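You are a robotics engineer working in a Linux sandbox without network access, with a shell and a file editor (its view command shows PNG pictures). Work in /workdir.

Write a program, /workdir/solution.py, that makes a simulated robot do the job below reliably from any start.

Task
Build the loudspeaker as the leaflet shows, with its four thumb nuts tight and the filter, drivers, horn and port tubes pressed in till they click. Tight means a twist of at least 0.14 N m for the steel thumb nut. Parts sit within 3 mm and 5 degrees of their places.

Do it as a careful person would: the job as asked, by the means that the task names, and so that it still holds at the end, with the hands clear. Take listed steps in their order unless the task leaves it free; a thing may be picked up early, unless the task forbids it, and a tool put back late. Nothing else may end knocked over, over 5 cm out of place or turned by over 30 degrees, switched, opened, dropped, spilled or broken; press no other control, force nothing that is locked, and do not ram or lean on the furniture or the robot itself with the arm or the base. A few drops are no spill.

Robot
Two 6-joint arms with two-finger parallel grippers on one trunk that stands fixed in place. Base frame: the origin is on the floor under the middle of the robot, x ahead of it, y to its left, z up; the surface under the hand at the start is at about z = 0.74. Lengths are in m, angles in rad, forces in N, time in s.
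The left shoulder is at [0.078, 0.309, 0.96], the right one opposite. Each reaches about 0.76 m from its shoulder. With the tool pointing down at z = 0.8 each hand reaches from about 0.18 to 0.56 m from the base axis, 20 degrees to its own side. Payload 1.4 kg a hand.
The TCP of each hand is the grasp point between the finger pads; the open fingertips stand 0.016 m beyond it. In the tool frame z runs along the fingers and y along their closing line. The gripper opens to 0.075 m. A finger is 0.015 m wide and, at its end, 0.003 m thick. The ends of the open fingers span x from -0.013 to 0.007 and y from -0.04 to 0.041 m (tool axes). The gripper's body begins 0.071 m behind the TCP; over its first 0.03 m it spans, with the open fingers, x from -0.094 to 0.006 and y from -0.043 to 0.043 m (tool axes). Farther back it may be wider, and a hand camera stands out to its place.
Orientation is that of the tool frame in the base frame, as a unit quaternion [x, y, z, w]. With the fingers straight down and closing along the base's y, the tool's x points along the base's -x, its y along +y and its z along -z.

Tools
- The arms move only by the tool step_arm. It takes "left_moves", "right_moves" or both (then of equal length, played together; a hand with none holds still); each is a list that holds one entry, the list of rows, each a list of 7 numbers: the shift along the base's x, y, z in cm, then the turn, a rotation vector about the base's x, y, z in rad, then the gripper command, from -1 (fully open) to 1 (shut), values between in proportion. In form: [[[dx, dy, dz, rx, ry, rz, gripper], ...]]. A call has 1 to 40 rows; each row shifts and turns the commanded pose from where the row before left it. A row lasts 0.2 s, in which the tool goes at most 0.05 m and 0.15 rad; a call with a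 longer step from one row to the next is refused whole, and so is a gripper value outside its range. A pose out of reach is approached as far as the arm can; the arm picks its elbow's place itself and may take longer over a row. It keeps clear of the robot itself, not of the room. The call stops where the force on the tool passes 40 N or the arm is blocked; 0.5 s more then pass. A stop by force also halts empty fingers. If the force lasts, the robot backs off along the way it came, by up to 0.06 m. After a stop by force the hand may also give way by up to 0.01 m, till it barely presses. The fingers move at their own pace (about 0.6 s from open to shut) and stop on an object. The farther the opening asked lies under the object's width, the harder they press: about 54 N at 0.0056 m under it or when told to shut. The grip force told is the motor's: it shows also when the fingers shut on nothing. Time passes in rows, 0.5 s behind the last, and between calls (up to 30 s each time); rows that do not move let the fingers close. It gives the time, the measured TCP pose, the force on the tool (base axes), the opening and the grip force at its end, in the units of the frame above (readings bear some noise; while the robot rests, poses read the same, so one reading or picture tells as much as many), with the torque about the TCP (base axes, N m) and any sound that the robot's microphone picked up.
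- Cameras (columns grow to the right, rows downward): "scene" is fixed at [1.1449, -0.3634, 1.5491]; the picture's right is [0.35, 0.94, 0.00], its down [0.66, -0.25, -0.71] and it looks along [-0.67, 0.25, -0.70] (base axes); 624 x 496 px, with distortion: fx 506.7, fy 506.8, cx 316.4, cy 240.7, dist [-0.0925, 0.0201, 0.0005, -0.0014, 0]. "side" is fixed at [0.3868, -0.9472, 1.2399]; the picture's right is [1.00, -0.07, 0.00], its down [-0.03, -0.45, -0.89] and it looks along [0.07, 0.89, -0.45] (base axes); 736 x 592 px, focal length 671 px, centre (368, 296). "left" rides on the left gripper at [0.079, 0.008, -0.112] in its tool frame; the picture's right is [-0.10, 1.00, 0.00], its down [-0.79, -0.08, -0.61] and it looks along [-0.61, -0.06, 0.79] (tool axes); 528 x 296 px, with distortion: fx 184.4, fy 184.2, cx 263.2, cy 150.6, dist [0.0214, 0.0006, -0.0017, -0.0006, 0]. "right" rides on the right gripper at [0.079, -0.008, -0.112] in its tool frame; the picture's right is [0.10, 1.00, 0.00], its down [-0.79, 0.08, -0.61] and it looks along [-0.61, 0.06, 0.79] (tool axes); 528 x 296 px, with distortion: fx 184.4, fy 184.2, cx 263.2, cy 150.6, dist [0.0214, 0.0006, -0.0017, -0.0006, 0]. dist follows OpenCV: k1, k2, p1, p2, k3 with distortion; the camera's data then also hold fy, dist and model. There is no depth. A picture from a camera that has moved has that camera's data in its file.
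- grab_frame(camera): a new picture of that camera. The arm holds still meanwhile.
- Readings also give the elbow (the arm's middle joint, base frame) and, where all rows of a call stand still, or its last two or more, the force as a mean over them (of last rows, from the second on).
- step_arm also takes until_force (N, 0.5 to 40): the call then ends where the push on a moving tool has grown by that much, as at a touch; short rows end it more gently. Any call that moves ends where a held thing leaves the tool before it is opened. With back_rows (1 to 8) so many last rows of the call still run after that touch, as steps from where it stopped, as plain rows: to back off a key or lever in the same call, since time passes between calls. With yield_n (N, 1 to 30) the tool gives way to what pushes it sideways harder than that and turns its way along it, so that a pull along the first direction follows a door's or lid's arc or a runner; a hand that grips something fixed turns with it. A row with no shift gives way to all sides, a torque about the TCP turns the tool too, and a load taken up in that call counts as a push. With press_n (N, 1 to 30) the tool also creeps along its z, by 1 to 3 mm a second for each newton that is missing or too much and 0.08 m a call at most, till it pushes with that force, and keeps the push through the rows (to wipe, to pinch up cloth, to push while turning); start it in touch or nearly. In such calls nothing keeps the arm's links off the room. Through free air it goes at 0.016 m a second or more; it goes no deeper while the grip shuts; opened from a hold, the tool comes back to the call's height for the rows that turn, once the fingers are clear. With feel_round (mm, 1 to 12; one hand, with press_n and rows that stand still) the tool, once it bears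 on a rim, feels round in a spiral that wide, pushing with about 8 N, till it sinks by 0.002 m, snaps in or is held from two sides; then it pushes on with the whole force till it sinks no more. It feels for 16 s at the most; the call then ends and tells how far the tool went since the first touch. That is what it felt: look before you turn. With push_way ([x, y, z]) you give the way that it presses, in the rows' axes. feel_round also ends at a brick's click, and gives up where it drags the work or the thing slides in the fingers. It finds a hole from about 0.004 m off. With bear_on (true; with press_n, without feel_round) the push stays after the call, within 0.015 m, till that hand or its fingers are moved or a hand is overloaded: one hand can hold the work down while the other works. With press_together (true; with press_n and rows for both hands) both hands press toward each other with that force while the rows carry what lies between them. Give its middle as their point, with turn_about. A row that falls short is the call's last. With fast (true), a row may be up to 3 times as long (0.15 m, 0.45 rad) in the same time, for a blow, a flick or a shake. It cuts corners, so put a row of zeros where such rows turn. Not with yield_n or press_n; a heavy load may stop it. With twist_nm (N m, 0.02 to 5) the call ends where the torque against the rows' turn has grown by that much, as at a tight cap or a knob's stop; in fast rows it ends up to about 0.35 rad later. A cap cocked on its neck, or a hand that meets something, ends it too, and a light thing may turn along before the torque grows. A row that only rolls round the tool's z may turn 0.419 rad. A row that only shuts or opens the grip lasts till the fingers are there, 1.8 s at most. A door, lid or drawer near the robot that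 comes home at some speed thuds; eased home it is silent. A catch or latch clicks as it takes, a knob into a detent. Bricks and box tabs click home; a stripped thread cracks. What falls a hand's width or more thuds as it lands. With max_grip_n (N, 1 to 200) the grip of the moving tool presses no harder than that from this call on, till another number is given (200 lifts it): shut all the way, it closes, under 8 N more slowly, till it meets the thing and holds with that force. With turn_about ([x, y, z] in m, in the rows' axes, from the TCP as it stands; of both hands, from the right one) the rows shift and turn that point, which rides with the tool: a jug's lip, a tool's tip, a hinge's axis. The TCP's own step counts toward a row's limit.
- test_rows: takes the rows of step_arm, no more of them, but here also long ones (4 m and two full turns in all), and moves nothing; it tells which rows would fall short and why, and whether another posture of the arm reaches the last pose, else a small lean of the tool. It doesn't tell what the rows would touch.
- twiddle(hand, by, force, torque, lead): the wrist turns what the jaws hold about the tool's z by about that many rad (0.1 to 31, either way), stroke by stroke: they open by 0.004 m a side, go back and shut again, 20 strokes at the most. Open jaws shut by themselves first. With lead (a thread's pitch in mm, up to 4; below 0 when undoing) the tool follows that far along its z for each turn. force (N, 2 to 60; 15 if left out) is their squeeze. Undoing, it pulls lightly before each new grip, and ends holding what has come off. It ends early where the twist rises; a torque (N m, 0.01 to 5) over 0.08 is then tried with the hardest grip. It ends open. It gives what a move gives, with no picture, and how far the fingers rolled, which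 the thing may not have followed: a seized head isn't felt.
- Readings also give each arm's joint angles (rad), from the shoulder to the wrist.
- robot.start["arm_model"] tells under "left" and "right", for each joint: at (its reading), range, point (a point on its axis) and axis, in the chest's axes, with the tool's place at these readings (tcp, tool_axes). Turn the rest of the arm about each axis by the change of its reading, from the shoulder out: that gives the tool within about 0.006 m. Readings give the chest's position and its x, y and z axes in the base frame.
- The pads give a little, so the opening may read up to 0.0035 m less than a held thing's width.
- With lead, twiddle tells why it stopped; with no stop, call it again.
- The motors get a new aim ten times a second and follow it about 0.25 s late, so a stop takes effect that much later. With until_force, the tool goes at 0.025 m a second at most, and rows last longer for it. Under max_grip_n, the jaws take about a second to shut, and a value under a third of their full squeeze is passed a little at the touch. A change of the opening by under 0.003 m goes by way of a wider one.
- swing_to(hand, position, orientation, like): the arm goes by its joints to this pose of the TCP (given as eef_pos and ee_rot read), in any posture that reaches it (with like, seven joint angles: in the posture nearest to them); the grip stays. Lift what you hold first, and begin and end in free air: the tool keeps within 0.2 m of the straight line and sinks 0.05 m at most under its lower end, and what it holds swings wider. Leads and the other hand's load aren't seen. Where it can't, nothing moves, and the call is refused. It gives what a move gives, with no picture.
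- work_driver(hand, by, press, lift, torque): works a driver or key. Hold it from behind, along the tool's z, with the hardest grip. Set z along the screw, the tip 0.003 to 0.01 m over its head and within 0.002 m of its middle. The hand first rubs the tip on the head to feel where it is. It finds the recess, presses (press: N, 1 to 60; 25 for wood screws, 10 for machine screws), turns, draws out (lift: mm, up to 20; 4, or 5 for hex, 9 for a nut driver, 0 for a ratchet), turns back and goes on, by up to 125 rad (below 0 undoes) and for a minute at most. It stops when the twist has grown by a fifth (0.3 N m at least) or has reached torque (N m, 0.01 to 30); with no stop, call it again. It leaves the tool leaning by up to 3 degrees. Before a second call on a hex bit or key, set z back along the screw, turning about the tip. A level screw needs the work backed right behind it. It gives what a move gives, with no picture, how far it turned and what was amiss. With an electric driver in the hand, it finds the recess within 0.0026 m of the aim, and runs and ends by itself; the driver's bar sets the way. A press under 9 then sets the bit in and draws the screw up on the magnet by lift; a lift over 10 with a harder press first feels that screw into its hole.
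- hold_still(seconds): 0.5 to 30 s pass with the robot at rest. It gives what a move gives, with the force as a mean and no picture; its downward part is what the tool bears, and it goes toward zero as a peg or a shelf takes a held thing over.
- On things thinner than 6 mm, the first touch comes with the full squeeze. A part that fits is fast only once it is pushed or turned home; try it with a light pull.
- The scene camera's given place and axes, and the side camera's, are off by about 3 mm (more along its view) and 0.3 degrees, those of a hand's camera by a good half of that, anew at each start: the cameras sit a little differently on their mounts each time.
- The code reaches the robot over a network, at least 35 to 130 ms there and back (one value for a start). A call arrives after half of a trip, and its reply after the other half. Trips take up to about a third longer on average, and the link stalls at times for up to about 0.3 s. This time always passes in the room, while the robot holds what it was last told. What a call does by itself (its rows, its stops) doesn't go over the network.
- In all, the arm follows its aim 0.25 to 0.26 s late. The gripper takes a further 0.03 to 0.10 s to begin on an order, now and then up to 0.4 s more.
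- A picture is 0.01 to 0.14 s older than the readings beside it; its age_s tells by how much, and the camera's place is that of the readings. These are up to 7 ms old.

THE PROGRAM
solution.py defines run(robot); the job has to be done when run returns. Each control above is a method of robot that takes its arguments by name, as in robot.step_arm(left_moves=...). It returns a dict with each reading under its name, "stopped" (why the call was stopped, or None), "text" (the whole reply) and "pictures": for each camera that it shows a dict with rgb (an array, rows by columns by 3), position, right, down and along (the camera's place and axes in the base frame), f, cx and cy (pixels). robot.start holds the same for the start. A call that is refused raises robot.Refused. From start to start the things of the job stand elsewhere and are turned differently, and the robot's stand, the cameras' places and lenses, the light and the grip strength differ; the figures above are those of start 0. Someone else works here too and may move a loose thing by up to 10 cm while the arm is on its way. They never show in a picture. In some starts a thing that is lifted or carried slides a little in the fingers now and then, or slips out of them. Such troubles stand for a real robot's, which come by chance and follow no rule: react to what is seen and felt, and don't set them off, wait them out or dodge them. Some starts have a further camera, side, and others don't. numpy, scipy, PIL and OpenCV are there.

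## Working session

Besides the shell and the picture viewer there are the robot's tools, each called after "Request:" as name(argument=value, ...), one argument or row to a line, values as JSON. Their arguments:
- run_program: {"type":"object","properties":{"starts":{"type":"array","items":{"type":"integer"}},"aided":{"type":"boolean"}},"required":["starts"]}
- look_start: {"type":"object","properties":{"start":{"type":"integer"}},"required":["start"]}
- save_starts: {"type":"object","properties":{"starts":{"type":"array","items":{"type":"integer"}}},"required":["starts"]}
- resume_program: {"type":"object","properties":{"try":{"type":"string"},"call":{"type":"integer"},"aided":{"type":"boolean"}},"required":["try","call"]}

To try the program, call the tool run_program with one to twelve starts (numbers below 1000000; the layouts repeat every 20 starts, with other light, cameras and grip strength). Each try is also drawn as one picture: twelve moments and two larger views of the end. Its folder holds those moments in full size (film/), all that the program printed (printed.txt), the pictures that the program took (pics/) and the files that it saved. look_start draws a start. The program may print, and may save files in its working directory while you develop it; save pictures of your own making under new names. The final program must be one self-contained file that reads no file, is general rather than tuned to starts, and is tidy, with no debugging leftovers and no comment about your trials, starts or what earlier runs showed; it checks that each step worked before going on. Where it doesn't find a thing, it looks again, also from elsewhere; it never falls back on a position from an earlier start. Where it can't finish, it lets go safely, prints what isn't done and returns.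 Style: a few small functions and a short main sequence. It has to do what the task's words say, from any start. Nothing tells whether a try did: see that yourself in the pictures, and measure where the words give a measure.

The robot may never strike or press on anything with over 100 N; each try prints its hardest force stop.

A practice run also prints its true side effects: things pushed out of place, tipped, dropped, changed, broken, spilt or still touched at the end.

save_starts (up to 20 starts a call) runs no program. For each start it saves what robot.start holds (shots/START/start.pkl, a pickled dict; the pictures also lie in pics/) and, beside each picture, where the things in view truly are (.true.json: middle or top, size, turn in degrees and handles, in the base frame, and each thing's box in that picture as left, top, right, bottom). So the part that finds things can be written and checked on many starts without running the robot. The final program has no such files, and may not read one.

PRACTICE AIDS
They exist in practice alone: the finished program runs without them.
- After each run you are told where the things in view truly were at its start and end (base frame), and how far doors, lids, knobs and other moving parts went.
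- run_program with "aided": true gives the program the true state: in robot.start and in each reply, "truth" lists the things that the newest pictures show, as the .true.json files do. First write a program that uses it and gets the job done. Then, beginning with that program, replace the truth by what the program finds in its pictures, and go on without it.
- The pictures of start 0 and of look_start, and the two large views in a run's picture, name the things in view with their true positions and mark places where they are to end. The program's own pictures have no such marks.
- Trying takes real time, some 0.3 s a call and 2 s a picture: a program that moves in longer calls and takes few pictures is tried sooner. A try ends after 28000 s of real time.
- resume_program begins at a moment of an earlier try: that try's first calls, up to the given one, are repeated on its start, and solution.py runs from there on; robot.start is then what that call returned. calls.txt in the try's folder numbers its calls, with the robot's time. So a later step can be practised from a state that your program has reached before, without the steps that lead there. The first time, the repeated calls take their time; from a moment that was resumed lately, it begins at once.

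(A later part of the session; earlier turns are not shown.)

```bash
cd /workdir; for s in 102 103 105 106 107 108 109; do echo "-- $s"; grep -B4 "let go" runs/020_start$s/log.txt | grep stroke | sed 's/F\[.*\] //; s/\[\(\S*\) \(\S*\) \S* \S* \S* \(\S*\)\]/lat \1 \2 lag \3/' | cut -c1-100 | awk '{printf "%s %s %s lag%s %s y%s | ", $1,$3,$9,$8,$10,$15; if (NR%4==0) print ""}'; echo; done; grep -h "stopped=[^N]" runs/020_*/log.txt | cut -c1-200 | head
```

```text
-- 102
#301 5.5 w20.4 lag0.1 Mz0.04 y112 | #305 6.0 w20.1 lag1.0 Mz0.20 y84 | #306 6.0 w20.3 lag2.9 Mz0.45 y59 | #310 6.2 w20.9 lag2.9 Mz0.52 y50 | 
#453 5.8 w21.0 lag0.1 Mz0.08 y137 | #454 5.8 w21.0 lag0.3 Mz0.04 y116 | #458 6.0 w20.7 lag1.5 Mz0.26 y89 | #462 6.1 w20.5 lag2.0 Mz0.25 y85 | 
#555 5.8 w20.2 lag-0.0 Mz0.05 y-165 | #556 5.8 w20.3 lag0.3 Mz0.09 y167 | #557 5.8 w20.3 lag2.4 Mz0.47 y141 | #561 6.1 w20.9 lag3.2 Mz0.51 y130 | 
#644 5.8 w20.3 lag0.1 Mz-0.01 y117 | #645 5.8 w20.3 lag0.2 Mz0.02 y88 | #646 5.8 w20.1 lag1.7 Mz0.29 y64 | #650 6.1 w20.5 lag2.3 Mz0.39 y51 | 

-- 103
#279 5.5 w20.3 lag-0.1 Mz0.03 y112 | #283 6.0 w20.6 lag0.8 Mz0.07 y84 | #284 6.0 w20.6 lag2.6 Mz0.37 y57 | #288 6.2 w20.6 lag3.4 Mz0.57 y47 | 
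#435 5.8 w20.4 lag0.1 Mz0.03 y125 | #436 5.8 w20.4 lag0.0 Mz0.08 y103 | #440 6.0 w20.6 lag1.5 Mz0.25 y76 | #444 6.1 w20.8 lag2.5 Mz0.42 y64 | 
#528 5.5 w20.4 lag0.2 Mz0.06 y179 | #529 5.5 w20.4 lag0.4 Mz0.06 y172 | #533 6.0 w20.3 lag2.2 Mz0.34 y146 | #537 6.1 w20.5 lag3.1 Mz0.54 y135 | 
#621 5.8 w20.5 lag0.3 Mz0.06 y99 | #622 5.8 w20.5 lag1.4 Mz0.18 y71 | #623 5.8 w20.6 lag2.0 Mz0.35 y54 | #627 6.2 w20.6 lag2.7 Mz0.54 y53 | 

-- 105
#272 5.5 w20.5 lag0.0 Mz0.05 y110 | #276 6.0 w20.0 lag0.6 Mz0.08 y82 | #277 6.0 w20.0 lag2.4 Mz0.38 y58 | #281 6.2 w20.6 lag3.4 Mz0.53 y47 | 
#679 5.8 w20.7 lag0.5 Mz0.06 y76 | #680 5.8 w20.7 lag-0.2 Mz0.08 y53 | #684 6.0 w21.0 lag1.0 Mz0.21 y25 | #688 6.1 w20.7 lag1.7 Mz0.32 y12 | 
#771 5.5 w20.2 lag0.2 Mz0.04 y180 | #772 5.5 w20.2 lag0.1 Mz0.10 y173 | #776 6.0 w20.4 lag2.3 Mz0.36 y147 | #780 6.1 w20.4 lag3.2 Mz0.56 y136 | 
#865 5.8 w20.6 lag0.4 Mz0.05 y82 | #866 5.8 w20.5 lag0.6 Mz0.12 y52 | #867 5.8 w20.2 lag1.8 Mz0.33 y32 | #871 6.2 w20.3 lag3.1 Mz0.63 y22 | 

-- 106
#330 5.5 w20.0 lag-0.1 Mz0.05 y89 | #331 5.5 w20.0 lag0.3 Mz0.10 y82 | #335 6.0 w20.2 lag1.9 Mz0.31 y56 | #339 6.1 w20.5 lag2.8 Mz0.52 y45 | 
#481 5.8 w20.9 lag0.1 Mz0.04 y139 | #482 5.8 w20.9 lag0.4 Mz0.03 y117 | #486 6.0 w20.3 lag1.7 Mz0.25 y92 | #490 6.1 w20.7 lag2.2 Mz0.57 y86 | 
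#586 5.8 w20.5 lag0.2 Mz0.06 y-176 | #587 5.8 w20.5 lag0.6 Mz0.15 y156 | #588 5.8 w20.3 lag1.6 Mz0.31 y135 | #592 6.1 w20.1 lag3.0 Mz0.50 y125 | 
#681 5.8 w20.7 lag0.4 Mz0.04 y78 | #682 5.8 w20.7 lag0.8 Mz0.18 y49 | #683 5.8 w20.2 lag1.8 Mz0.35 y33 | #687 6.2 w20.4 lag3.1 Mz0.51 y24 | 

-- 107
#280 5.5 w20.2 lag0.3 Mz0.05 y112 | #284 6.0 w20.3 lag1.1 Mz0.10 y83 | #285 6.0 w20.3 lag2.5 Mz0.39 y57 | #289 6.2 w20.2 lag3.4 Mz0.56 y46 | 
#434 5.8 w20.2 lag0.7 Mz0.06 y128 | #435 5.8 w20.2 lag1.2 Mz0.19 y101 | #436 5.8 w20.3 lag1.5 Mz0.30 y93 | #440 6.1 w20.0 lag1.7 Mz0.24 y90 | 
#533 5.5 w20.2 lag0.0 Mz0.04 y-179 | #534 5.5 w20.2 lag0.5 Mz0.06 y174 | #538 6.0 w20.2 lag2.1 Mz0.37 y147 | #542 6.1 w20.4 lag3.1 Mz0.56 y136 | 
#632 5.7 w20.2 lag0.3 Mz0.05 y80 | #636 6.0 w20.2 lag0.2 Mz0.11 y52 | #637 6.0 w20.2 lag2.3 Mz0.34 y26 | #641 6.2 w20.6 lag2.8 Mz0.51 y15 | 

-- 108
#265 5.5 w20.2 lag0.2 Mz-0.01 y112 | #269 6.0 w20.2 lag0.5 Mz0.11 y84 | #270 6.0 w20.3 lag2.4 Mz0.32 y57 | #274 6.2 w20.4 lag3.0 Mz0.60 y46 | 
#395 5.8 w20.4 lag0.2 Mz0.04 y156 | #396 5.8 w20.4 lag0.3 Mz0.04 y128 | #397 5.8 w20.4 lag1.6 Mz0.41 y102 | #401 6.1 w20.4 lag2.2 Mz0.32 y95 | 
#483 5.5 w20.3 lag0.2 Mz0.06 y179 | #484 5.5 w20.3 lag0.4 Mz0.07 y172 | #488 6.0 w20.5 lag2.4 Mz0.48 y146 | #492 6.1 w20.6 lag3.1 Mz0.61 y136 | 
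#577 5.8 w20.4 lag0.3 Mz0.08 y129 | #578 5.8 w20.4 lag0.2 Mz0.08 y100 | #579 5.8 w20.4 lag1.2 Mz0.26 y71 | #583 6.1 w21.0 lag2.2 Mz0.37 y60 | 

-- 109
#282 5.5 w20.4 lag-0.1 Mz0.03 y112 | #283 5.5 w20.4 lag-0.1 Mz0.06 y105 | #287 6.0 w20.1 lag1.5 Mz0.21 y78 | #291 6.1 w20.3 lag1.8 Mz0.32 y68 | 
#424 5.8 w20.2 lag0.7 Mz0.06 y165 | #425 5.8 w20.2 lag0.6 Mz0.14 y137 | #426 5.8 w20.2 lag1.4 Mz0.40 y110 | #430 6.1 w20.5 lag1.9 Mz0.29 y98 | 
#512 5.5 w20.5 lag0.2 Mz0.04 y179 | #513 5.5 w20.5 lag0.4 Mz0.02 y172 | #517 6.0 w20.3 lag1.8 Mz0.33 y146 | #521 6.1 w20.3 lag3.0 Mz0.55 y135 | 
#613 5.7 w20.3 lag-0.2 Mz0.03 y77 | #617 6.0 w20.2 lag0.7 Mz0.14 y50 | #618 6.0 w19.9 lag2.4 Mz0.38 y25 | #622 6.2 w20.3 lag2.5 Mz0.40 y13 | 
```

```bash
cd /workdir && ls && wc -l src/* && cat src/h_steps.py
```

```text
__pycache__
build.py
dev.py
dev_solution.py
dim.pkl
ed.py
events.py
exp.py
f1.txt
f2.txt
faults.py
feas.py
fing.pkl
fing2.pkl
fr.py
free.pkl
freefit.py
jerr.py
jl.py
kin.py
lag.py
lib_dev.py
mock.py
mock2.py
nutdata.py
old
ov.py
pics
poses.pkl
rec.py
replay.py
runs
shapes.py
shots
solution.py
src
start0
t.py
t2.py
tracing.py
v
vis.py
   75 src/a_geometry.py
  226 src/b_shapes.py
  264 src/c_vision.py
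  286 src/d_arm.py
  155 src/e_bench.py
  123 src/f_plan.py
  134 src/g_find.py
  333 src/h_steps.py
   35 src/i_main.py
 1631 total
# ---------------------------------------------------------------- handling the parts

PITCH, THREAD = 0.001, 0.0055   # of the studs, and how high a nut sits on one before it is turned
TIGHT = 0.2                     # N m, with a margin over what the nuts need


def offset(arm, seat):
    """Where the foot of the held part is in the frame of its seat."""
    return (inverse(seat) @ arm.pose @ arm.hold)[:3, 3]


def grasp(bench, part, plan):
    """Comes down over the part by sight and closes the fingers on it."""
    arm, kind = plan.arm, KINDS[part.name]
    bench.use(arm)
    part.pose = part.pose @ plan.facing
    arm.opening = (kind.width + 2 * plan.spare) * MM
    arm.travel(raised(part.pose @ plan.take, 0.035))
    bench.belief.loosen(part, STANDING)
    bench.sight(arm, part)
    arm.settle(raised(part.pose @ plan.take, 0.035), 0.007, 1)
    arm.move(part.pose @ plan.take)
    bench.sight(arm, part)
    arm.settle(part.pose @ plan.take)
    slip = twist_to(inverse(plan.take), inverse(arm.pose) @ part.pose) * (1, 0, 1, 0, 1, 0)
    arm.grip(0, 10 if part.name == 'brace' else 200)
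    arm.held, arm.clicked = part, False
    arm.hold = arm.grasped = nudged(inverse(plan.grip), slip)
    bench.forget(part)
    arm.check_grip()


def line_up(bench, arm, seat, heights, landmark=None):
    """Brings the held part over the seat, which is asked anew after each look, and down to these heights."""
    for height in heights:
        tool = raised(seat(), height) @ inverse(arm.hold)
        arm.travel(tool) if height == heights[0] else arm.move(tool)
        view = bench.sight(arm, landmark) if landmark else bench.look(arm)
        if (arm.pose @ arm.hold)[2, 3] > TABLE + 0.05:
            bench.look_at_held(arm, view)
    arm.settle(raised(seat(), heights[-1]) @ inverse(arm.hold), (0.0012, 0.0012, 0.004))


def circle(arm, seat, radius, heights, forces, count=8):
    """Leads the held part once round its seat while it pushes down."""
    angles = np.arange(1, count + 1) * 2 * np.pi / count
    poses = [seat @ flat(radius * np.cos(a), radius * np.sin(a), z, radius * np.sin(2 * a + radius / MM)) @ inverse(arm.hold)
             for a, z in zip(angles, np.linspace(*heights, count))]
    arm.push(poses, np.linspace(*forces, count), arm.hold[:3, 3])
    arm.check_grip()


def feed(arm, seat, low):
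    """Lowers the held part to this height over its seat. Where it is caught, it circles ever wider."""
    radius, height = 0, offset(arm, seat)[2]
    while height > low and not arm.clicked:
        if radius > 0.014:
            return False
        if radius:
            circle(arm, seat, radius, (height, height), (1.5, 1.5), int(6 + 1.5 * radius / MM))
        else:
            circle(arm, seat, 0.0005, (height - 0.002, max(height - 0.007, low - 0.002)), (0.5, 0.5), 4)
        before, height = height, offset(arm, seat)[2]
        radius = 0 if before - height > 0.002 else max(radius * 1.35, 0.002)
    return True


def let_go(bench, arm):
    """Opens the fingers a little and draws the hand up; the part is where it was held."""
    part, arm.held = arm.held, None
    part.pose = arm.pose @ arm.hold
    arm.grip(max(arm.width + 0.004, (KINDS[part.name].width + 2 * KINDS[part.name].play) * MM))
    bench.put(part, LOOSE)
    arm.lift(max(0.84 - apply(arm.pose, TIP)[2], 0.035))


def set_down(bench, arm, spot):
    """Stands the held part on a flat place."""
    part = arm.held
    line_up(bench, arm, lambda: spot, (0.025,))
    arm.move(raised(spot, -0.001) @ inverse(arm.hold), 0.006, free=False)
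    let_go(bench, arm)
    part.pose = flat(*part.pose[:2, 3], spot[2, 3], yaw_of(part.pose))
    bench.put(part, STANDING)
    bench.look(arm, focus=part)


def square_up(bench, arm):
    """Stands the held brace on a flat place, so that it sits square and deep in the fingers."""
    brace = arm.held
    brace.pose = bench.resting_places(brace)[-1] @ flat(0, 0, 0, -np.pi / 2)
    arm.grip(0)
    arm.travel(raised(brace.pose, 0.02) @ inverse(arm.hold))
    bench.look(arm)
    arm.grip(0, 12)
    arm.move(raised(brace.pose, 0.009) @ inverse(arm.hold), 0.004)
    for _ in range(3):
        height = offset(arm, brace.pose)[2]
        circle(arm, brace.pose, 0.001, (height - 0.001, height - 0.004), (1, 1.5), 5)
    standing = flat(*(arm.pose @ arm.hold)[:2, 3], brace.pose[2, 3], yaw_of(arm.pose @ arm.hold))
    arm.grip(0.009)
    arm.move(raised(standing, -0.003) @ inverse(arm.hold), 0.003)
    arm.grip(0)
    slip = twist_to(arm.hold, inverse(arm.pose) @ standing) * (1, 0, 1, 0, 1, 0)
    arm.hold = arm.grasped = nudged(arm.hold, slip)
    arm.check_grip()


def lay_in(bench, arm, seat):
    """Lays the held part down. As long as it lands too far off, it is lifted and aimed anew."""
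    aim, on_cabinet = np.eye(4), inverse(bench.cabinet.pose) @ seat
    for count in range(6):
        if count:
            arm.move(raised(seat @ aim, 0.006) @ inverse(arm.hold), free=False)
        arm.move(raised(seat @ aim, -0.001) @ inverse(arm.hold), 0.004, free=False)
        if count == 0:
            bench.look(arm)
            seat = bench.cabinet.pose @ on_cabinet
        miss = offset(arm, seat)[:2]
        if size(miss) < 0.001 + 0.0002 * count:
            return True
        aim = flat(*-0.6 * miss, 0) @ aim
    return False


def lay_on(bench, arm, seat):
    return feed(arm, seat, 0.003)


def slide_in(bench, arm, seat):
    """Feeds the held brace down its slots; a light grip lets them straighten it."""
    if not feed(arm, seat, 0.045):
        return False
    arm.grip(0, 6)
    if feed(arm, seat, 0.002):
        return True
    arm.grip(0)
    return False


def grip_anew(arm, seat):
    """Lets the held part sink into its hole and grips it anew, with the fingertips clear of the baffle."""
    part, arm.held = arm.held, None
    sunk = flat(*(arm.pose @ arm.hold)[:2, 3], seat[2, 3], yaw_of(arm.pose @ arm.hold))
    tool = raised(arm.pose, seat[2, 3] + (KINDS[part.name].level + 0.5) * MM - apply(arm.pose, TIP)[2])
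    arm.grip(arm.width + 0.006)
    arm.move(tool)
    arm.settle(tool, (0.002, 0.002, 0.001))
    arm.grip(0)
    arm.held = part
    arm.hold = arm.grasped = inverse(arm.pose) @ sunk
    arm.check_grip()


def snap_in(bench, arm, seat):
    """Presses the held part in till it clicks. Each new try is set on a little to one side."""
    part, drift = arm.held, np.zeros(2)
    for count in range(9 if feed(arm, seat, 0.0055) else 0):
        aside = 0.0007 * count ** 0.5 * np.array([np.cos(2.4 * count), np.sin(2.4 * count)])
        spot = seat @ flat(*aside - drift, 0)
        if count % 3 == 1 and part.name != 'filter':
            grip_anew(arm, seat)
        if count:
            circle(arm, spot, 0, (0.009, 0.009), (-1, -1), 3)
            part.fast = offset(arm, seat)[2] < 0.0015
            if part.fast:
                break
            arm.move(raised(spot, 0.007) @ inverse(arm.hold), free=False)
        for forces in ((1, 4), (4, 8), (8, 12)):
            if not arm.clicked:
                circle(arm, spot, 0.0007, (0, 0), forces, 4)
        part.fast = arm.clicked
        circle(arm, spot, 0, (0, 0), (2, 0), 2)
        if part.fast:
            break
        drift += 0.4 * (offset(arm, seat)[:2] - aside).clip(-0.003, 0.003)
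    return part.fast


def centred(arm, stud):
    """The stud's place, corrected by the fingers that are closed on its nut."""
    across = arm.pose[:3, 1] * (1, 1, 0)
    return frame(across * 0.7 * (across @ (apply(arm.pose, TIP) - stud[:3, 3]))) @ stud if arm.holds else stud


def onto_stud(arm, seat):
    """Rubs the held nut to and fro on the stud's top, till it sits low and no longer follows the hand."""
    circle(arm, seat, 0.0005, (0.009, THREAD), (0.5, 0.5), 4)
    aim, last = np.array([0, 0, THREAD + 0.001, 0]), None
    for count in range(12):
        radius = 0.0045 + 0.0002 * count
        begin, aim = aim, np.array([radius * np.cos(2.6 * count), radius * np.sin(2.6 * count), aim[2], -0.4 - aim[3]])
        arm.push([seat @ flat(*place) @ inverse(arm.hold) for place in np.linspace(begin, aim, 7)[1:]], 1, arm.hold[:3, 3])
        arm.check_grip()
        now = offset(arm, seat)
        if size(now[:2]) > 0.007:
            break
        caught = count and size((now - last)[:2]) < 0.3 * size((aim - begin)[:2]) and size(now[:2]) < 0.005
        if caught and min(now[2], last[2]) < THREAD + 0.0025:
            return True
        last = now
    circle(arm, seat, 0, (0.012, 0.016), (-1, -1), 3)   # it is on, too, if the thread holds it down
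    return size(offset(arm, seat) - (0, 0, THREAD)) < 0.004


def turn_nut(arm, poses, angles, piece):
    """Turns the held nut through a stroke, in pieces; tells how far, and whether it then stands against the hand."""
    for start in range(1, len(poses), piece):
        part = poses[start:start + piece]
        stop = arm.push(part + part[-1:], 1 if arm.held.turns < 1.5 else 0, TIP)
        resists = not stop and arm.holds and arm.moment[2] > TIGHT
        if stop or resists:
            break
    reached = np.argmin([size(twist_to(arm.pose, pose)[3:]) for pose in poses])
    arm.held.turns += (angles[0] - angles[reached]) / (2 * np.pi)
    return reached, resists


def screw_down(bench, arm, seat):
    """Turns the held nut down its stud, stroke by stroke, till it twice in a row stands against a tight nut's twist."""
    nut, kind, stud = arm.held, KINDS['nut'], seat.copy()
    stud[:3, :3] = bench.cabinet.pose[:3, :3]
    if nut.turns < 1 and not onto_stud(arm, seat):
        return False
    lean, (first, *_, last) = plan_strokes(bench, arm, nut, stud)
    angles, grip = np.linspace(first, last, int((first - last) / 0.13) + 2), grip_on(kind, 0, lean, kind.shifts[0])

    def stroke():
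        return [stud @ flat(0, 0, max(THREAD - 4 * nut.turns * PITCH, 0.001), angle) @ grip for angle in angles]

    firm = False
    while nut.turns < 10:
        far_to_go = nut.turns + (first - last) / (2 * np.pi) < THREAD / PITCH + 0.2
        reached, resists = turn_nut(arm, stroke(), angles, 2 if firm else len(angles) if far_to_go else 4)
        nut.fast, firm = firm and resists, resists and nut.turns > 3.5
        if nut.fast:
            return True
        stud, arm.held = centred(arm, stud), None
        arm.grip(0.037)
        arm.follow(stroke()[reached::-1])
        arm.settle(stroke()[0], 0.0025, 1)
        arm.grip(0)
        arm.held, arm.hold = nut, inverse(arm.pose) @ stud @ flat(0, 0, max(THREAD - nut.turns * PITCH, 0), first)
        arm.check_grip()
        stud = centred(arm, stud)
    raise Trouble('the nut does not get tight')


SEATING = {'filter': snap_in, 'brace': slide_in, 'pad': lay_in, 'baffle': lay_on, 'nut': screw_down,
           'driver': snap_in, 'horn': snap_in, 'port': snap_in}


def set_in(bench, plan, seat):
    """Sets the held part into its seat in the cabinet, lets go, and looks how it sits."""
    arm, cabinet, part, spin = plan.arm, bench.cabinet, plan.arm.held, plan.spin
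    kind = KINDS[part.name]
    if part.name == 'nut':
        spin = flat(0, 0, 0, plan_strokes(bench, arm, part, cabinet.pose @ seat)[1][0])
    for _ in range(3):
        if not on_stud(bench, part, seat):
            line_up(bench, arm, lambda: cabinet.pose @ seat @ spin, (kind.hover * MM - spin[2, 3], (kind.entry + 4) * MM), cabinet)
        if SEATING[part.name](bench, arm, cabinet.pose @ seat @ spin):
            break
    else:
        arm.lift(kind.hover * MM)
        raise Trouble(f'the {part.name} does not go in')
    let_go(bench, arm)
    if part.name == 'brace':   # its height shows only from the side
        arm.move(frame((0, 0.06 * arm.outward, 0.02)) @ arm.pose)
    bench.belief.loosen(cabinet, spread(1, 0.1, 0.02, 0.3))
    part.pose = flat(*part.pose[:2, 3], (cabinet.pose @ seat)[2, 3], yaw_of(part.pose))
    bench.put(part, spread(3, 0.3, 0.1, 3) if part.name == 'pad' else spread(1, 3, 1, 1))
    bench.look(arm) if part.fast else bench.sight(arm, part)


def on_stud(bench, part, seat):
    return part.name == 'nut' and size((bench.cabinet.pose @ seat - part.pose)[:2, 3]) < 0.004


def move_part(bench, part, seat):
    """Takes the part to its seat, or to a place from where it can be taken there."""
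    plan, spot = plan_route(bench, part, bench.cabinet.pose @ seat)
    grasp(bench, part, plan)
    if not on_stud(bench, part, seat):
        part.turns = 0
        plan.arm.lift(0.045 if part.name == 'brace' else 0.025, 0.005)
    if part.name == 'brace':
        square_up(bench, plan.arm)
    set_in(bench, plan, seat) if spot is None else set_down(bench, plan.arm, spot @ plan.spin)


def free_hands(bench, seat):
    """Leaves a held part in its seat if it has got there, or else puts it back, and lifts the open hands."""
    for arm in bench.arms:
        if arm.held:
            arm.held.fast |= arm.clicked
            away = offset(arm, bench.cabinet.pose @ seat)
            if arm.holds and (size(away[:2]) > 0.01 or away[2] > KINDS[arm.held.name].entry * MM):
                set_down(bench, arm, arm.held.pose)
            else:
                let_go(bench, arm)
        if arm.pose[2, 3] < CLEAR:
            arm.lift(CLEAR - arm.pose[2, 3])


def sits(bench, part, seat, attempt):
    """Whether the part is in its place: fast, or, if it only lies there, seen to be near enough."""
    if SEATING[part.name] in (snap_in, screw_down):
        return part.fast
    error, folds = inverse(bench.cabinet.pose @ seat) @ part.pose, KINDS[part.name].folds
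    return size(error[:3, 3]) < min(0.002 + 0.0002 * attempt if part.name == 'pad' else 1, 0.003) and np.cos(folds * yaw_of(error)) > np.cos(folds * 4 * DEG)


def fit_part(bench, name, seat):
    """Fits the handiest part of this kind; after a mishap it finds the part again and begins anew."""
    goal = bench.cabinet.pose @ seat
    part = min(bench.named(name), key=lambda thing: size(thing.pose[:2, 3] - (0.3, goal[1, 3])), default=Thing(name, goal))
    for attempt in range(8):
        for thing in (bench.cabinet, part):
            if thing not in bench.things:
                find_again(bench, thing, seat)
        try:
            if not sits(bench, part, seat, attempt):
                move_part(bench, part, seat)
        except Trouble as trouble:
            print(f'Trying again: {trouble}.')
            free_hands(bench, seat)
            bench.forget(part)
        if part.fast or part in bench.things and sits(bench, part, seat, attempt):
            bench.forget(part)
            bench.cabinet.shape.fitted.append((part.shape, inverse(bench.cabinet.pose) @ part.pose if name == 'pad' else seat))
            return
    raise Trouble(f'the {name} does not get into its place')
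```

```bash
cd /workdir && cat src/d_arm.py && cat src/i_main.py
```

```text
# ---------------------------------------------------------------- the arms

JOINTS = [0, 1, 3, 4, 5, 6]
LASH = np.array([1.5, 0.7, 0, 0.5, 1.5, 0.5]) * 0.001   # how far each link trails its motor
PLAY = np.array([3, 6.5, 2, 3.5, 4, 4]) * 0.001 + LASH  # how far it trails the command
WANDER = np.array([2, 2, 2, 3, 3, 3]) * 0.001         # backlash that changes from posture to posture
STIFFNESS = np.array([80, 80, 80, 10, 10, 10.0])      # N m per rad
ZERO, DRIFT, SAG, MOUNT, FOOT = slice(0, 6), slice(6, 12), slice(12, 16), slice(16, 22), slice(22, 28)
OPEN, CLEAR = 0.075, 0.86                            # the widest opening; the height above all that stands about
DOWN = np.diag([-1.0, 1, -1])
WRIST, LONGEST = (-0.044, 0, -0.24), 0.55            # the wrist in the tool's frame, and how far it can get from the foot
BENT, CRUISE = 0.62, 0.75                            # the least bend of the elbow at work and on the way
TIP = np.array([0.0045, 0, 0.0155])                  # between the lowest corners of the pads


def grip_pose(tip, yaw, lean, roll=0.0):
    """The tool's pose with its tip there, leaning toward the direction yaw and rolled to the right of it."""
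    rotation = turn((0, 0, yaw)) @ turn((-roll, 0, 0)) @ turn((0, -lean, 0)) @ DOWN
    return frame(np.array(tip) - rotation @ TIP, rotation)


class Arm:
    """One arm, moved by true poses: its readings are corrected by the errors that its camera has shown."""

    def __init__(self, robot, side, belief):
        self.robot, self.side, self.belief, self.outward = robot, side, belief, 1 if side == 'left' else -1
        model, chest = robot.start['arm_model'][side], np.array(robot.start['chest position'])
        self.at, self.limits = np.array(model['at'])[JOINTS], np.array(model['range'])[JOINTS]
        self.pivots, axes = np.array(model['point'])[JOINTS] + chest, np.array(model['axis'])[JOINTS]
        self.axes = axes / np.linalg.norm(axes, axis=1, keepdims=True)
        self.rest = frame(chest + model['tcp'], Rotation.from_matrix(np.array(model['tool_axes']).T).as_matrix())
        self.errors = np.zeros(28)
        self.errors[SAG] = 0.03, 0.01, 0.043, 0.082
        belief.reset(self, np.r_[0.02, 0.02, 0.02, 0.03, 0.04, 0.05, WANDER, [0.015] * 4, spread(2, 2, 0.25, 0.25), spread(5, 3, 0.8, 0.1)])
        self.joints, self.slack, self.strain, self.opening, self.held = self.at, np.zeros(6), np.zeros(6), OPEN, None
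        self.hold, self.grasped, self.usual_match, self.clicked = np.eye(4), np.eye(4), 0.72, False
        self.read(robot.start)
        self.aim = self.joints
        self.mount = inverse(self.chain(self.joints)[0]) @ View(robot.start['pictures'][side]).pose

    def shift(self, step):
        self.errors += step

    def chain(self, joints):
        """The tool's pose and the joints' pivots and axes."""
        pose, pivots, axes = np.eye(4), [], []
        for pivot, axis, angle in zip(self.pivots, self.axes, joints - self.at):
            pivots.append(apply(pose, pivot))
            axes.append(pose[:3, :3] @ axis)
            rotation = turn(axis * angle)
            pose = pose @ frame(pivot - rotation @ pivot, rotation)
        return pose @ self.rest, np.array(pivots), np.array(axes)

    def jacobian(self, joints, point=(0, 0, 0)):
        pose, pivots, axes = self.chain(joints)
        return pose, np.vstack([np.cross(axes, apply(pose, point) - pivots).T, axes.T])

    def leverage(self, joints):
        """The lever that the hand's weight has on the joints that sag."""
        return -self.jacobian(joints, (-0.04, 0, -0.13))[1][2, 1:5]

    def bend(self, joints):
        return self.errors[ZERO] + self.errors[DRIFT] + np.r_[0, self.errors[SAG] * self.leverage(joints), 0]

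    @property
    def foot(self):
        return nudged(frame(self.pivots[0]), self.errors[FOOT]) @ frame(-self.pivots[0])

    def pose_at(self, joints):
        return self.foot @ self.chain(joints + self.bend(joints))[0]

    @property
    def pose(self):
        return self.pose_at(self.joints)

    @property
    def camera(self):
        """The camera's pose in the tool's frame."""
        return nudged(self.mount, self.errors[MOUNT])

    def approach(self, pose, seed=None, elbow=BENT):
        """The joint readings for a true pose, drawn in till the elbow stays bent; and how far it was drawn in."""
        goal = inverse(self.foot) @ pose
        joints = np.array([self.bearing(pose[:3, 3]), 0.8, 1, 1, 1.57, 0]) if seed is None else seed + self.bend(seed)
        for _ in range(20):
            now, jacobian = self.jacobian(joints)
            error, short = twist_to(now, goal), 0
            step = least_squares(jacobian, error)
            if joints[2] + step[2] < elbow:
                error -= jacobian[:, 2] * (elbow - joints[2])
                jacobian[:, 2] = np.cos(joints[0]), np.sin(joints[0]), 0, 0, 0, 0
                step = least_squares(jacobian, error)
                short, step[2] = step[2], elbow - joints[2]
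            joints = joints + step * 0.4 / max(np.abs(step).max(), 0.4)
            if np.abs(step).max() < 0.002:
                return joints - self.bend(joints), short
        return joints - self.bend(joints), np.inf

    def solve(self, pose, seed=None):
        """The joint readings at which the tool truly has this pose, or None."""
        if size(apply(pose, WRIST) - self.pivots[0] - (0, 0, 0.04)) > LONGEST:
            return None
        joints, short = self.approach(pose, seed)
        return joints if not short and self.margin(joints) > 0 else None

    def margin(self, joints):
        """How far the joints are from their stops, and the elbow from being too straight."""
        elbow = joints[2] + self.bend(joints)[2]
        return min((joints - self.limits[:, 0]).min() - 0.03, (self.limits[:, 1] - joints).min() - 0.03, (elbow - BENT + 0.01) / 5)

    def ease(self, poses):
        """The least margin over some poses; below zero if one is out of reach."""
        least, joints = np.inf, None
        for pose in poses:
            joints = self.solve(pose, joints)
            if joints is None:
                return -1
            least = min(least, self.margin(joints))
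        return least

    def bearing(self, point):
        way = np.asarray(point)[:2] - self.pivots[0, :2]
        return np.arctan2(way[1], way[0])

    def read(self, reply):
        def reading(name):
            return np.array(reply[f'{self.side}_{name}'])

        joints = reading('joint angles')[JOINTS]
        pose, jacobian = self.jacobian(joints)
        told = frame(reading('eef_pos'), Rotation.from_quat(reading('ee_rot')).as_matrix())
        weight = np.repeat([1 / 0.0004 ** 2, 1 / 0.0013 ** 2], 3)
        joints = joints + np.linalg.solve(jacobian.T * weight @ jacobian + np.eye(6) / 0.0008 ** 2, jacobian.T * weight @ twist_to(pose, told))
        joints = joints - LASH * self.slack / PLAY
        keep = np.exp(-size(joints - self.joints) / 0.5 - 0.03)
        self.errors[DRIFT] *= keep
        self.belief.fade(self.belief.slots[self][DRIFT], keep, WANDER * np.sqrt(1 - keep ** 2))
        self.joints, self.width, self.force, self.moment = joints, float(reading('gripper_width')), reading('contact_force'), reading('moment')

    def strain_for(self, joints, point, force, torque=(0, 0, 0)):
        """How far beyond its joints the arm is to be commanded to push so at a point of the tool's frame."""
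        return self.jacobian(joints + self.bend(joints), point)[1].T @ np.r_[force, torque] / STIFFNESS

    def rows(self, path, strains):
        """Rows for step_arm that lead through these joint angles, allowing for the joints' friction."""
        rows, told = [], self.aim + self.slack + self.strain
        pose = self.chain(told)[0]
        for joints, strain in zip(path, np.broadcast_to(strains, (len(path), 6))):
            self.slack = (self.slack + 4 * (joints + strain - self.aim - self.strain)).clip(-PLAY, PLAY)
            self.aim, self.strain, goal = joints, strain, joints + self.slack + strain
            twist = twist_to(pose, self.chain(goal)[0])
            count = int(max(size(twist[:3]) / 0.046, size(twist[3:]) / 0.14, abs(goal[2] - told[2]) / 0.11)) + 1
            for told in np.linspace(told, goal, count + 1)[1:]:
                twist, pose = twist_to(pose, self.chain(told)[0]), self.chain(told)[0]
                parts = int(max(size(twist[:3]) / 0.0499, size(twist[3:]) / 0.1499)) + 1
                rows += [[*(twist[:3] * 100 / parts), *(twist[3:] / parts), 1 - 2 * self.opening / OPEN]] * parts
        return [[float(value) for value in row] for row in rows]

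    def play(self, path, strains=0, free=True, **options):
        """Runs through joint angles, and tells why it was stopped. In free air, what it falls short by is made up for."""
        rows = self.rows(path, strains)
        for start in range(0, len(rows), 40):
            reply = self.robot.step_arm(**{f'{self.side}_moves': [rows[start:start + 40]]}, **options)
            self.read(reply)
            self.clicked |= any(sound in str(reply.get('heard')) for sound in ('snap', 'click'))
            if reply['stopped'] or 'out of reach' in reply['text']:
                self.aim, self.slack, self.strain = self.joints, np.zeros(6), np.zeros(6)
                return reply['stopped'] or 'out of reach'
        if free:
            miss = size(twist_to(self.pose, self.pose_at(self.aim))[:3])
            self.aim = self.aim + 0.7 * (self.joints - self.aim) * 0.012 / max(miss, 0.012)

    def path(self, poses, elbows=BENT):
        path = [self.aim]
        for pose, elbow in zip(poses, np.broadcast_to(elbows, len(poses))):
            path.append(self.approach(pose, path[-1], elbow)[0].clip(*self.limits.T))
        return path[1:]

    def follow(self, poses, elbows=BENT, **options):
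        """Leads the tool through poses in free air, and lets it come to rest."""
        path = self.path(poses, elbows)
        for _ in range(2):
            stop = self.play(path + path[-1:], **options)
            self.check_grip()
            if not stop:
                return
            path = path[np.argmin([size(joints - self.joints) for joints in path]):]
        raise Trouble(f'the {self.side} arm could not go on: {stop}')

    def move(self, goal, step=0.012, **options):
        """Goes straight to a pose."""
        begin = self.pose_at(self.aim)
        twist = twist_to(begin, self.within_reach(goal))
        count = int(max(size(twist[:3]), size(twist[3:]) / 5) / step) + 1
        self.follow([nudged(begin, twist * i / count) for i in range(1, count + 1)], **options)

    def within_reach(self, pose, elbow=BENT):
        return self.pose_at(self.approach(pose, None, elbow)[0])

    def stance(self, pose):
        """A pose as bearing, distance, height, and the hand's yaw off that bearing, roll and lean."""
        yaw, roll, lean = Rotation.from_matrix(pose[:3, :3] @ DOWN).as_euler('ZXY')
        tip = apply(pose, TIP)
        bearing = self.bearing(tip)
        return np.array([bearing, size(tip[:2] - self.pivots[0, :2]), tip[2], (yaw - bearing + np.pi) % (2 * np.pi) - np.pi, -roll, -lean])

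    def travel(self, goal):
        """Goes up till the hand and its load clear everything, round the arm's foot, and down to a pose."""
        begin = self.pose_at(self.aim)
        height = CLEAR + max(goal[2, 3] - (goal @ self.hold)[2, 3] if self.held else 0, 0.016)

        def upward(pose):
            rises = np.r_[np.arange(0, height - pose[2, 3] - 0.004, 0.016), max(height - pose[2, 3], 0)]
            return [(raised(pose, up), min(BENT + 4 * up, CRUISE)) for up in rises]

        up, down, across = upward(begin), upward(goal)[::-1], []
        first, last = (self.stance(self.within_reach(pose, CRUISE)) for pose, _ in (up[-1], down[0]))
        count = int(np.abs((last - first) / (0.07, 0.04, 0.04, 0.12, 0.1, 0.1)).max()) + 2
        for bearing, radius, level, yaw, roll, lean in np.linspace(first, last, count)[1:-1]:
            tip = self.pivots[0] * (1, 1, 0) + (radius * np.cos(bearing), radius * np.sin(bearing), level)
            across.append((grip_pose(tip, bearing + yaw, lean, roll), CRUISE))
        self.follow(*zip(*up[1:], *across, *down))

    def settle(self, goal, tolerance=0.0015, tries=2):
        for _ in range(tries):
            if size(twist_to(self.pose, self.within_reach(goal))[:3] / tolerance) > 1:
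                self.move(goal)

    def lift(self, height, step=0.012):
        pose = self.pose_at(self.aim)
        self.follow([raised(pose, up) for up in [*np.arange(step, height, step), height]])

    def push(self, poses, forces, point, **options):
        """Leads the tool through poses while a point of its frame pushes down with these forces."""
        path = self.path(poses, BENT - 0.03)
        strains = [self.strain_for(joints, point, (0, 0, -force)) for joints, force in zip(path, np.broadcast_to(forces, len(poses)))]
        return self.play(path, strains, free=False, **options)

    def grip(self, opening, squeeze=200):
        self.opening = opening
        for _ in range(3):
            if not self.play([self.aim], free=False, max_grip_n=squeeze) and self.width > opening - 0.003:
                return

    @property
    def holds(self):
        """Whether the opening fits the part that the hand has taken. A brace that is still askew seems thicker."""
        return bool(self.held) and -3 < self.width / MM - KINDS[self.held.name].width < (7 if self.held.name == 'brace' else 3)

    def check_grip(self):
        if self.held and not self.holds:
            raise Trouble(f'the {self.held.name} is not in the fingers')

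    def finger_outlines(self):
        return [np.array([(x, -self.outward * k * (y + self.width / 2 / MM), z) for x, y, z in points]) for k, points in FINGERS.items()]

    def snap(self):
        """A picture from the hand's camera, with the hand itself masked."""
        view = View(self.robot.grab_frame(camera=self.side)['pictures'][self.side])
        view.pose = self.pose @ self.camera
        for outline in self.finger_outlines():
            inner = outline[0] * (0, 1, 0)
            view.cover(view.project(np.vstack([outline, inner + (7, 0, -70), inner + (-70, 0, -60)]) * MM, self.camera))
            view.cover(view.project(np.vstack([outline[2:], inner + (7, 0, -70), outline[1] * (0, 1, 1) + (7, 0, 0)]) * MM, self.camera))
        view.clear[203:, 100:430] = 0
        return view

    def camera_link(self):
        """How the camera's twist follows from the arm's errors."""
        pose, jacobian = self.jacobian(self.joints + self.bend(self.joints), self.camera[:3, 3])
        foot = np.eye(6)
        foot[:3, 3:] = np.cross(np.eye(3), apply(pose, self.camera[:3, 3]) - self.pivots[0]).T
        return np.c_[jacobian, jacobian, jacobian[:, 1:5] * self.leverage(self.joints), np.kron(np.eye(2), pose[:3, :3]), foot]

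    def find_fingers(self, view):
        """Learns from the fingers' edges how the camera sits on the hand."""
        shape, kept = Shape(2), (view.pose, view.clear)
        for outline in self.finger_outlines():
            shape.path(list(outline))
        view.pose, view.clear = self.camera, np.ones_like(view.clear)
        link = self.belief.link(self, np.eye(28)[MOUNT], [None])
        doubt = link @ self.belief.cov @ link.T + np.diag(np.r_[spread(0.1, 0.1, 0.01, 0.01), spread(0.6, 0.6, 0.15, 0.15)] ** 2)
        marks = fit(view, [Thing('fingers', np.eye(4), shape)], doubt, (7, 4, 2.5))
        if marks.match()[0] > 0.5:
            self.belief.learn(self.belief.cov, link, doubt, marks)
        view.pose, view.clear = self.pose @ self.camera, kept[1]
# ---------------------------------------------------------------- the job

# The leaflet's steps: each part with its seat in the cabinet's frame.
LEAFLET = [('filter', flat(0, 0, 0.012)),
           *[('brace', flat(0, y, 0.012, np.pi / 2)) for y in (0.032, -0.032)],
           *[('pad', flat(0, y, 0.012)) for y in (0.106, -0.106)],
           ('baffle', flat(0, 0, 0.078)),
           *[('nut', flat(x, y, 0.087)) for x, y in ((-0.046, -0.181), (0.046, 0.181), (-0.046, 0.181), (0.046, -0.181))],
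           *[('driver', flat(0.016, y, 0.051)) for y in (-0.125, -0.063, 0.063, 0.125)],
           ('horn', flat(0.016, 0, 0.051)),
           *[('port', flat(-0.036, y, 0.051)) for y in (-0.094, 0.094)]]


def withdraw(bench):
    """Takes both hands clear of the work."""
    for arm in bench.arms:
        try:
            if arm.held:
                let_go(bench, arm)
            bench.park(arm)
        except (Trouble, bench.robot.Refused) as trouble:
            print(f'The {arm.side} hand is not parked: {trouble}.')


def run(robot):
    bench, steps = Bench(robot), list(LEAFLET)
    try:
        survey(bench)
        while steps:
            fit_part(bench, *steps[0])
            steps.pop(0)
        print('The loudspeaker is built.')
    except (Trouble, robot.Refused) as trouble:
        print(f"Stopped: {trouble}. Not fitted: {', '.join(name for name, _ in steps)}.")
    withdraw(bench)
```

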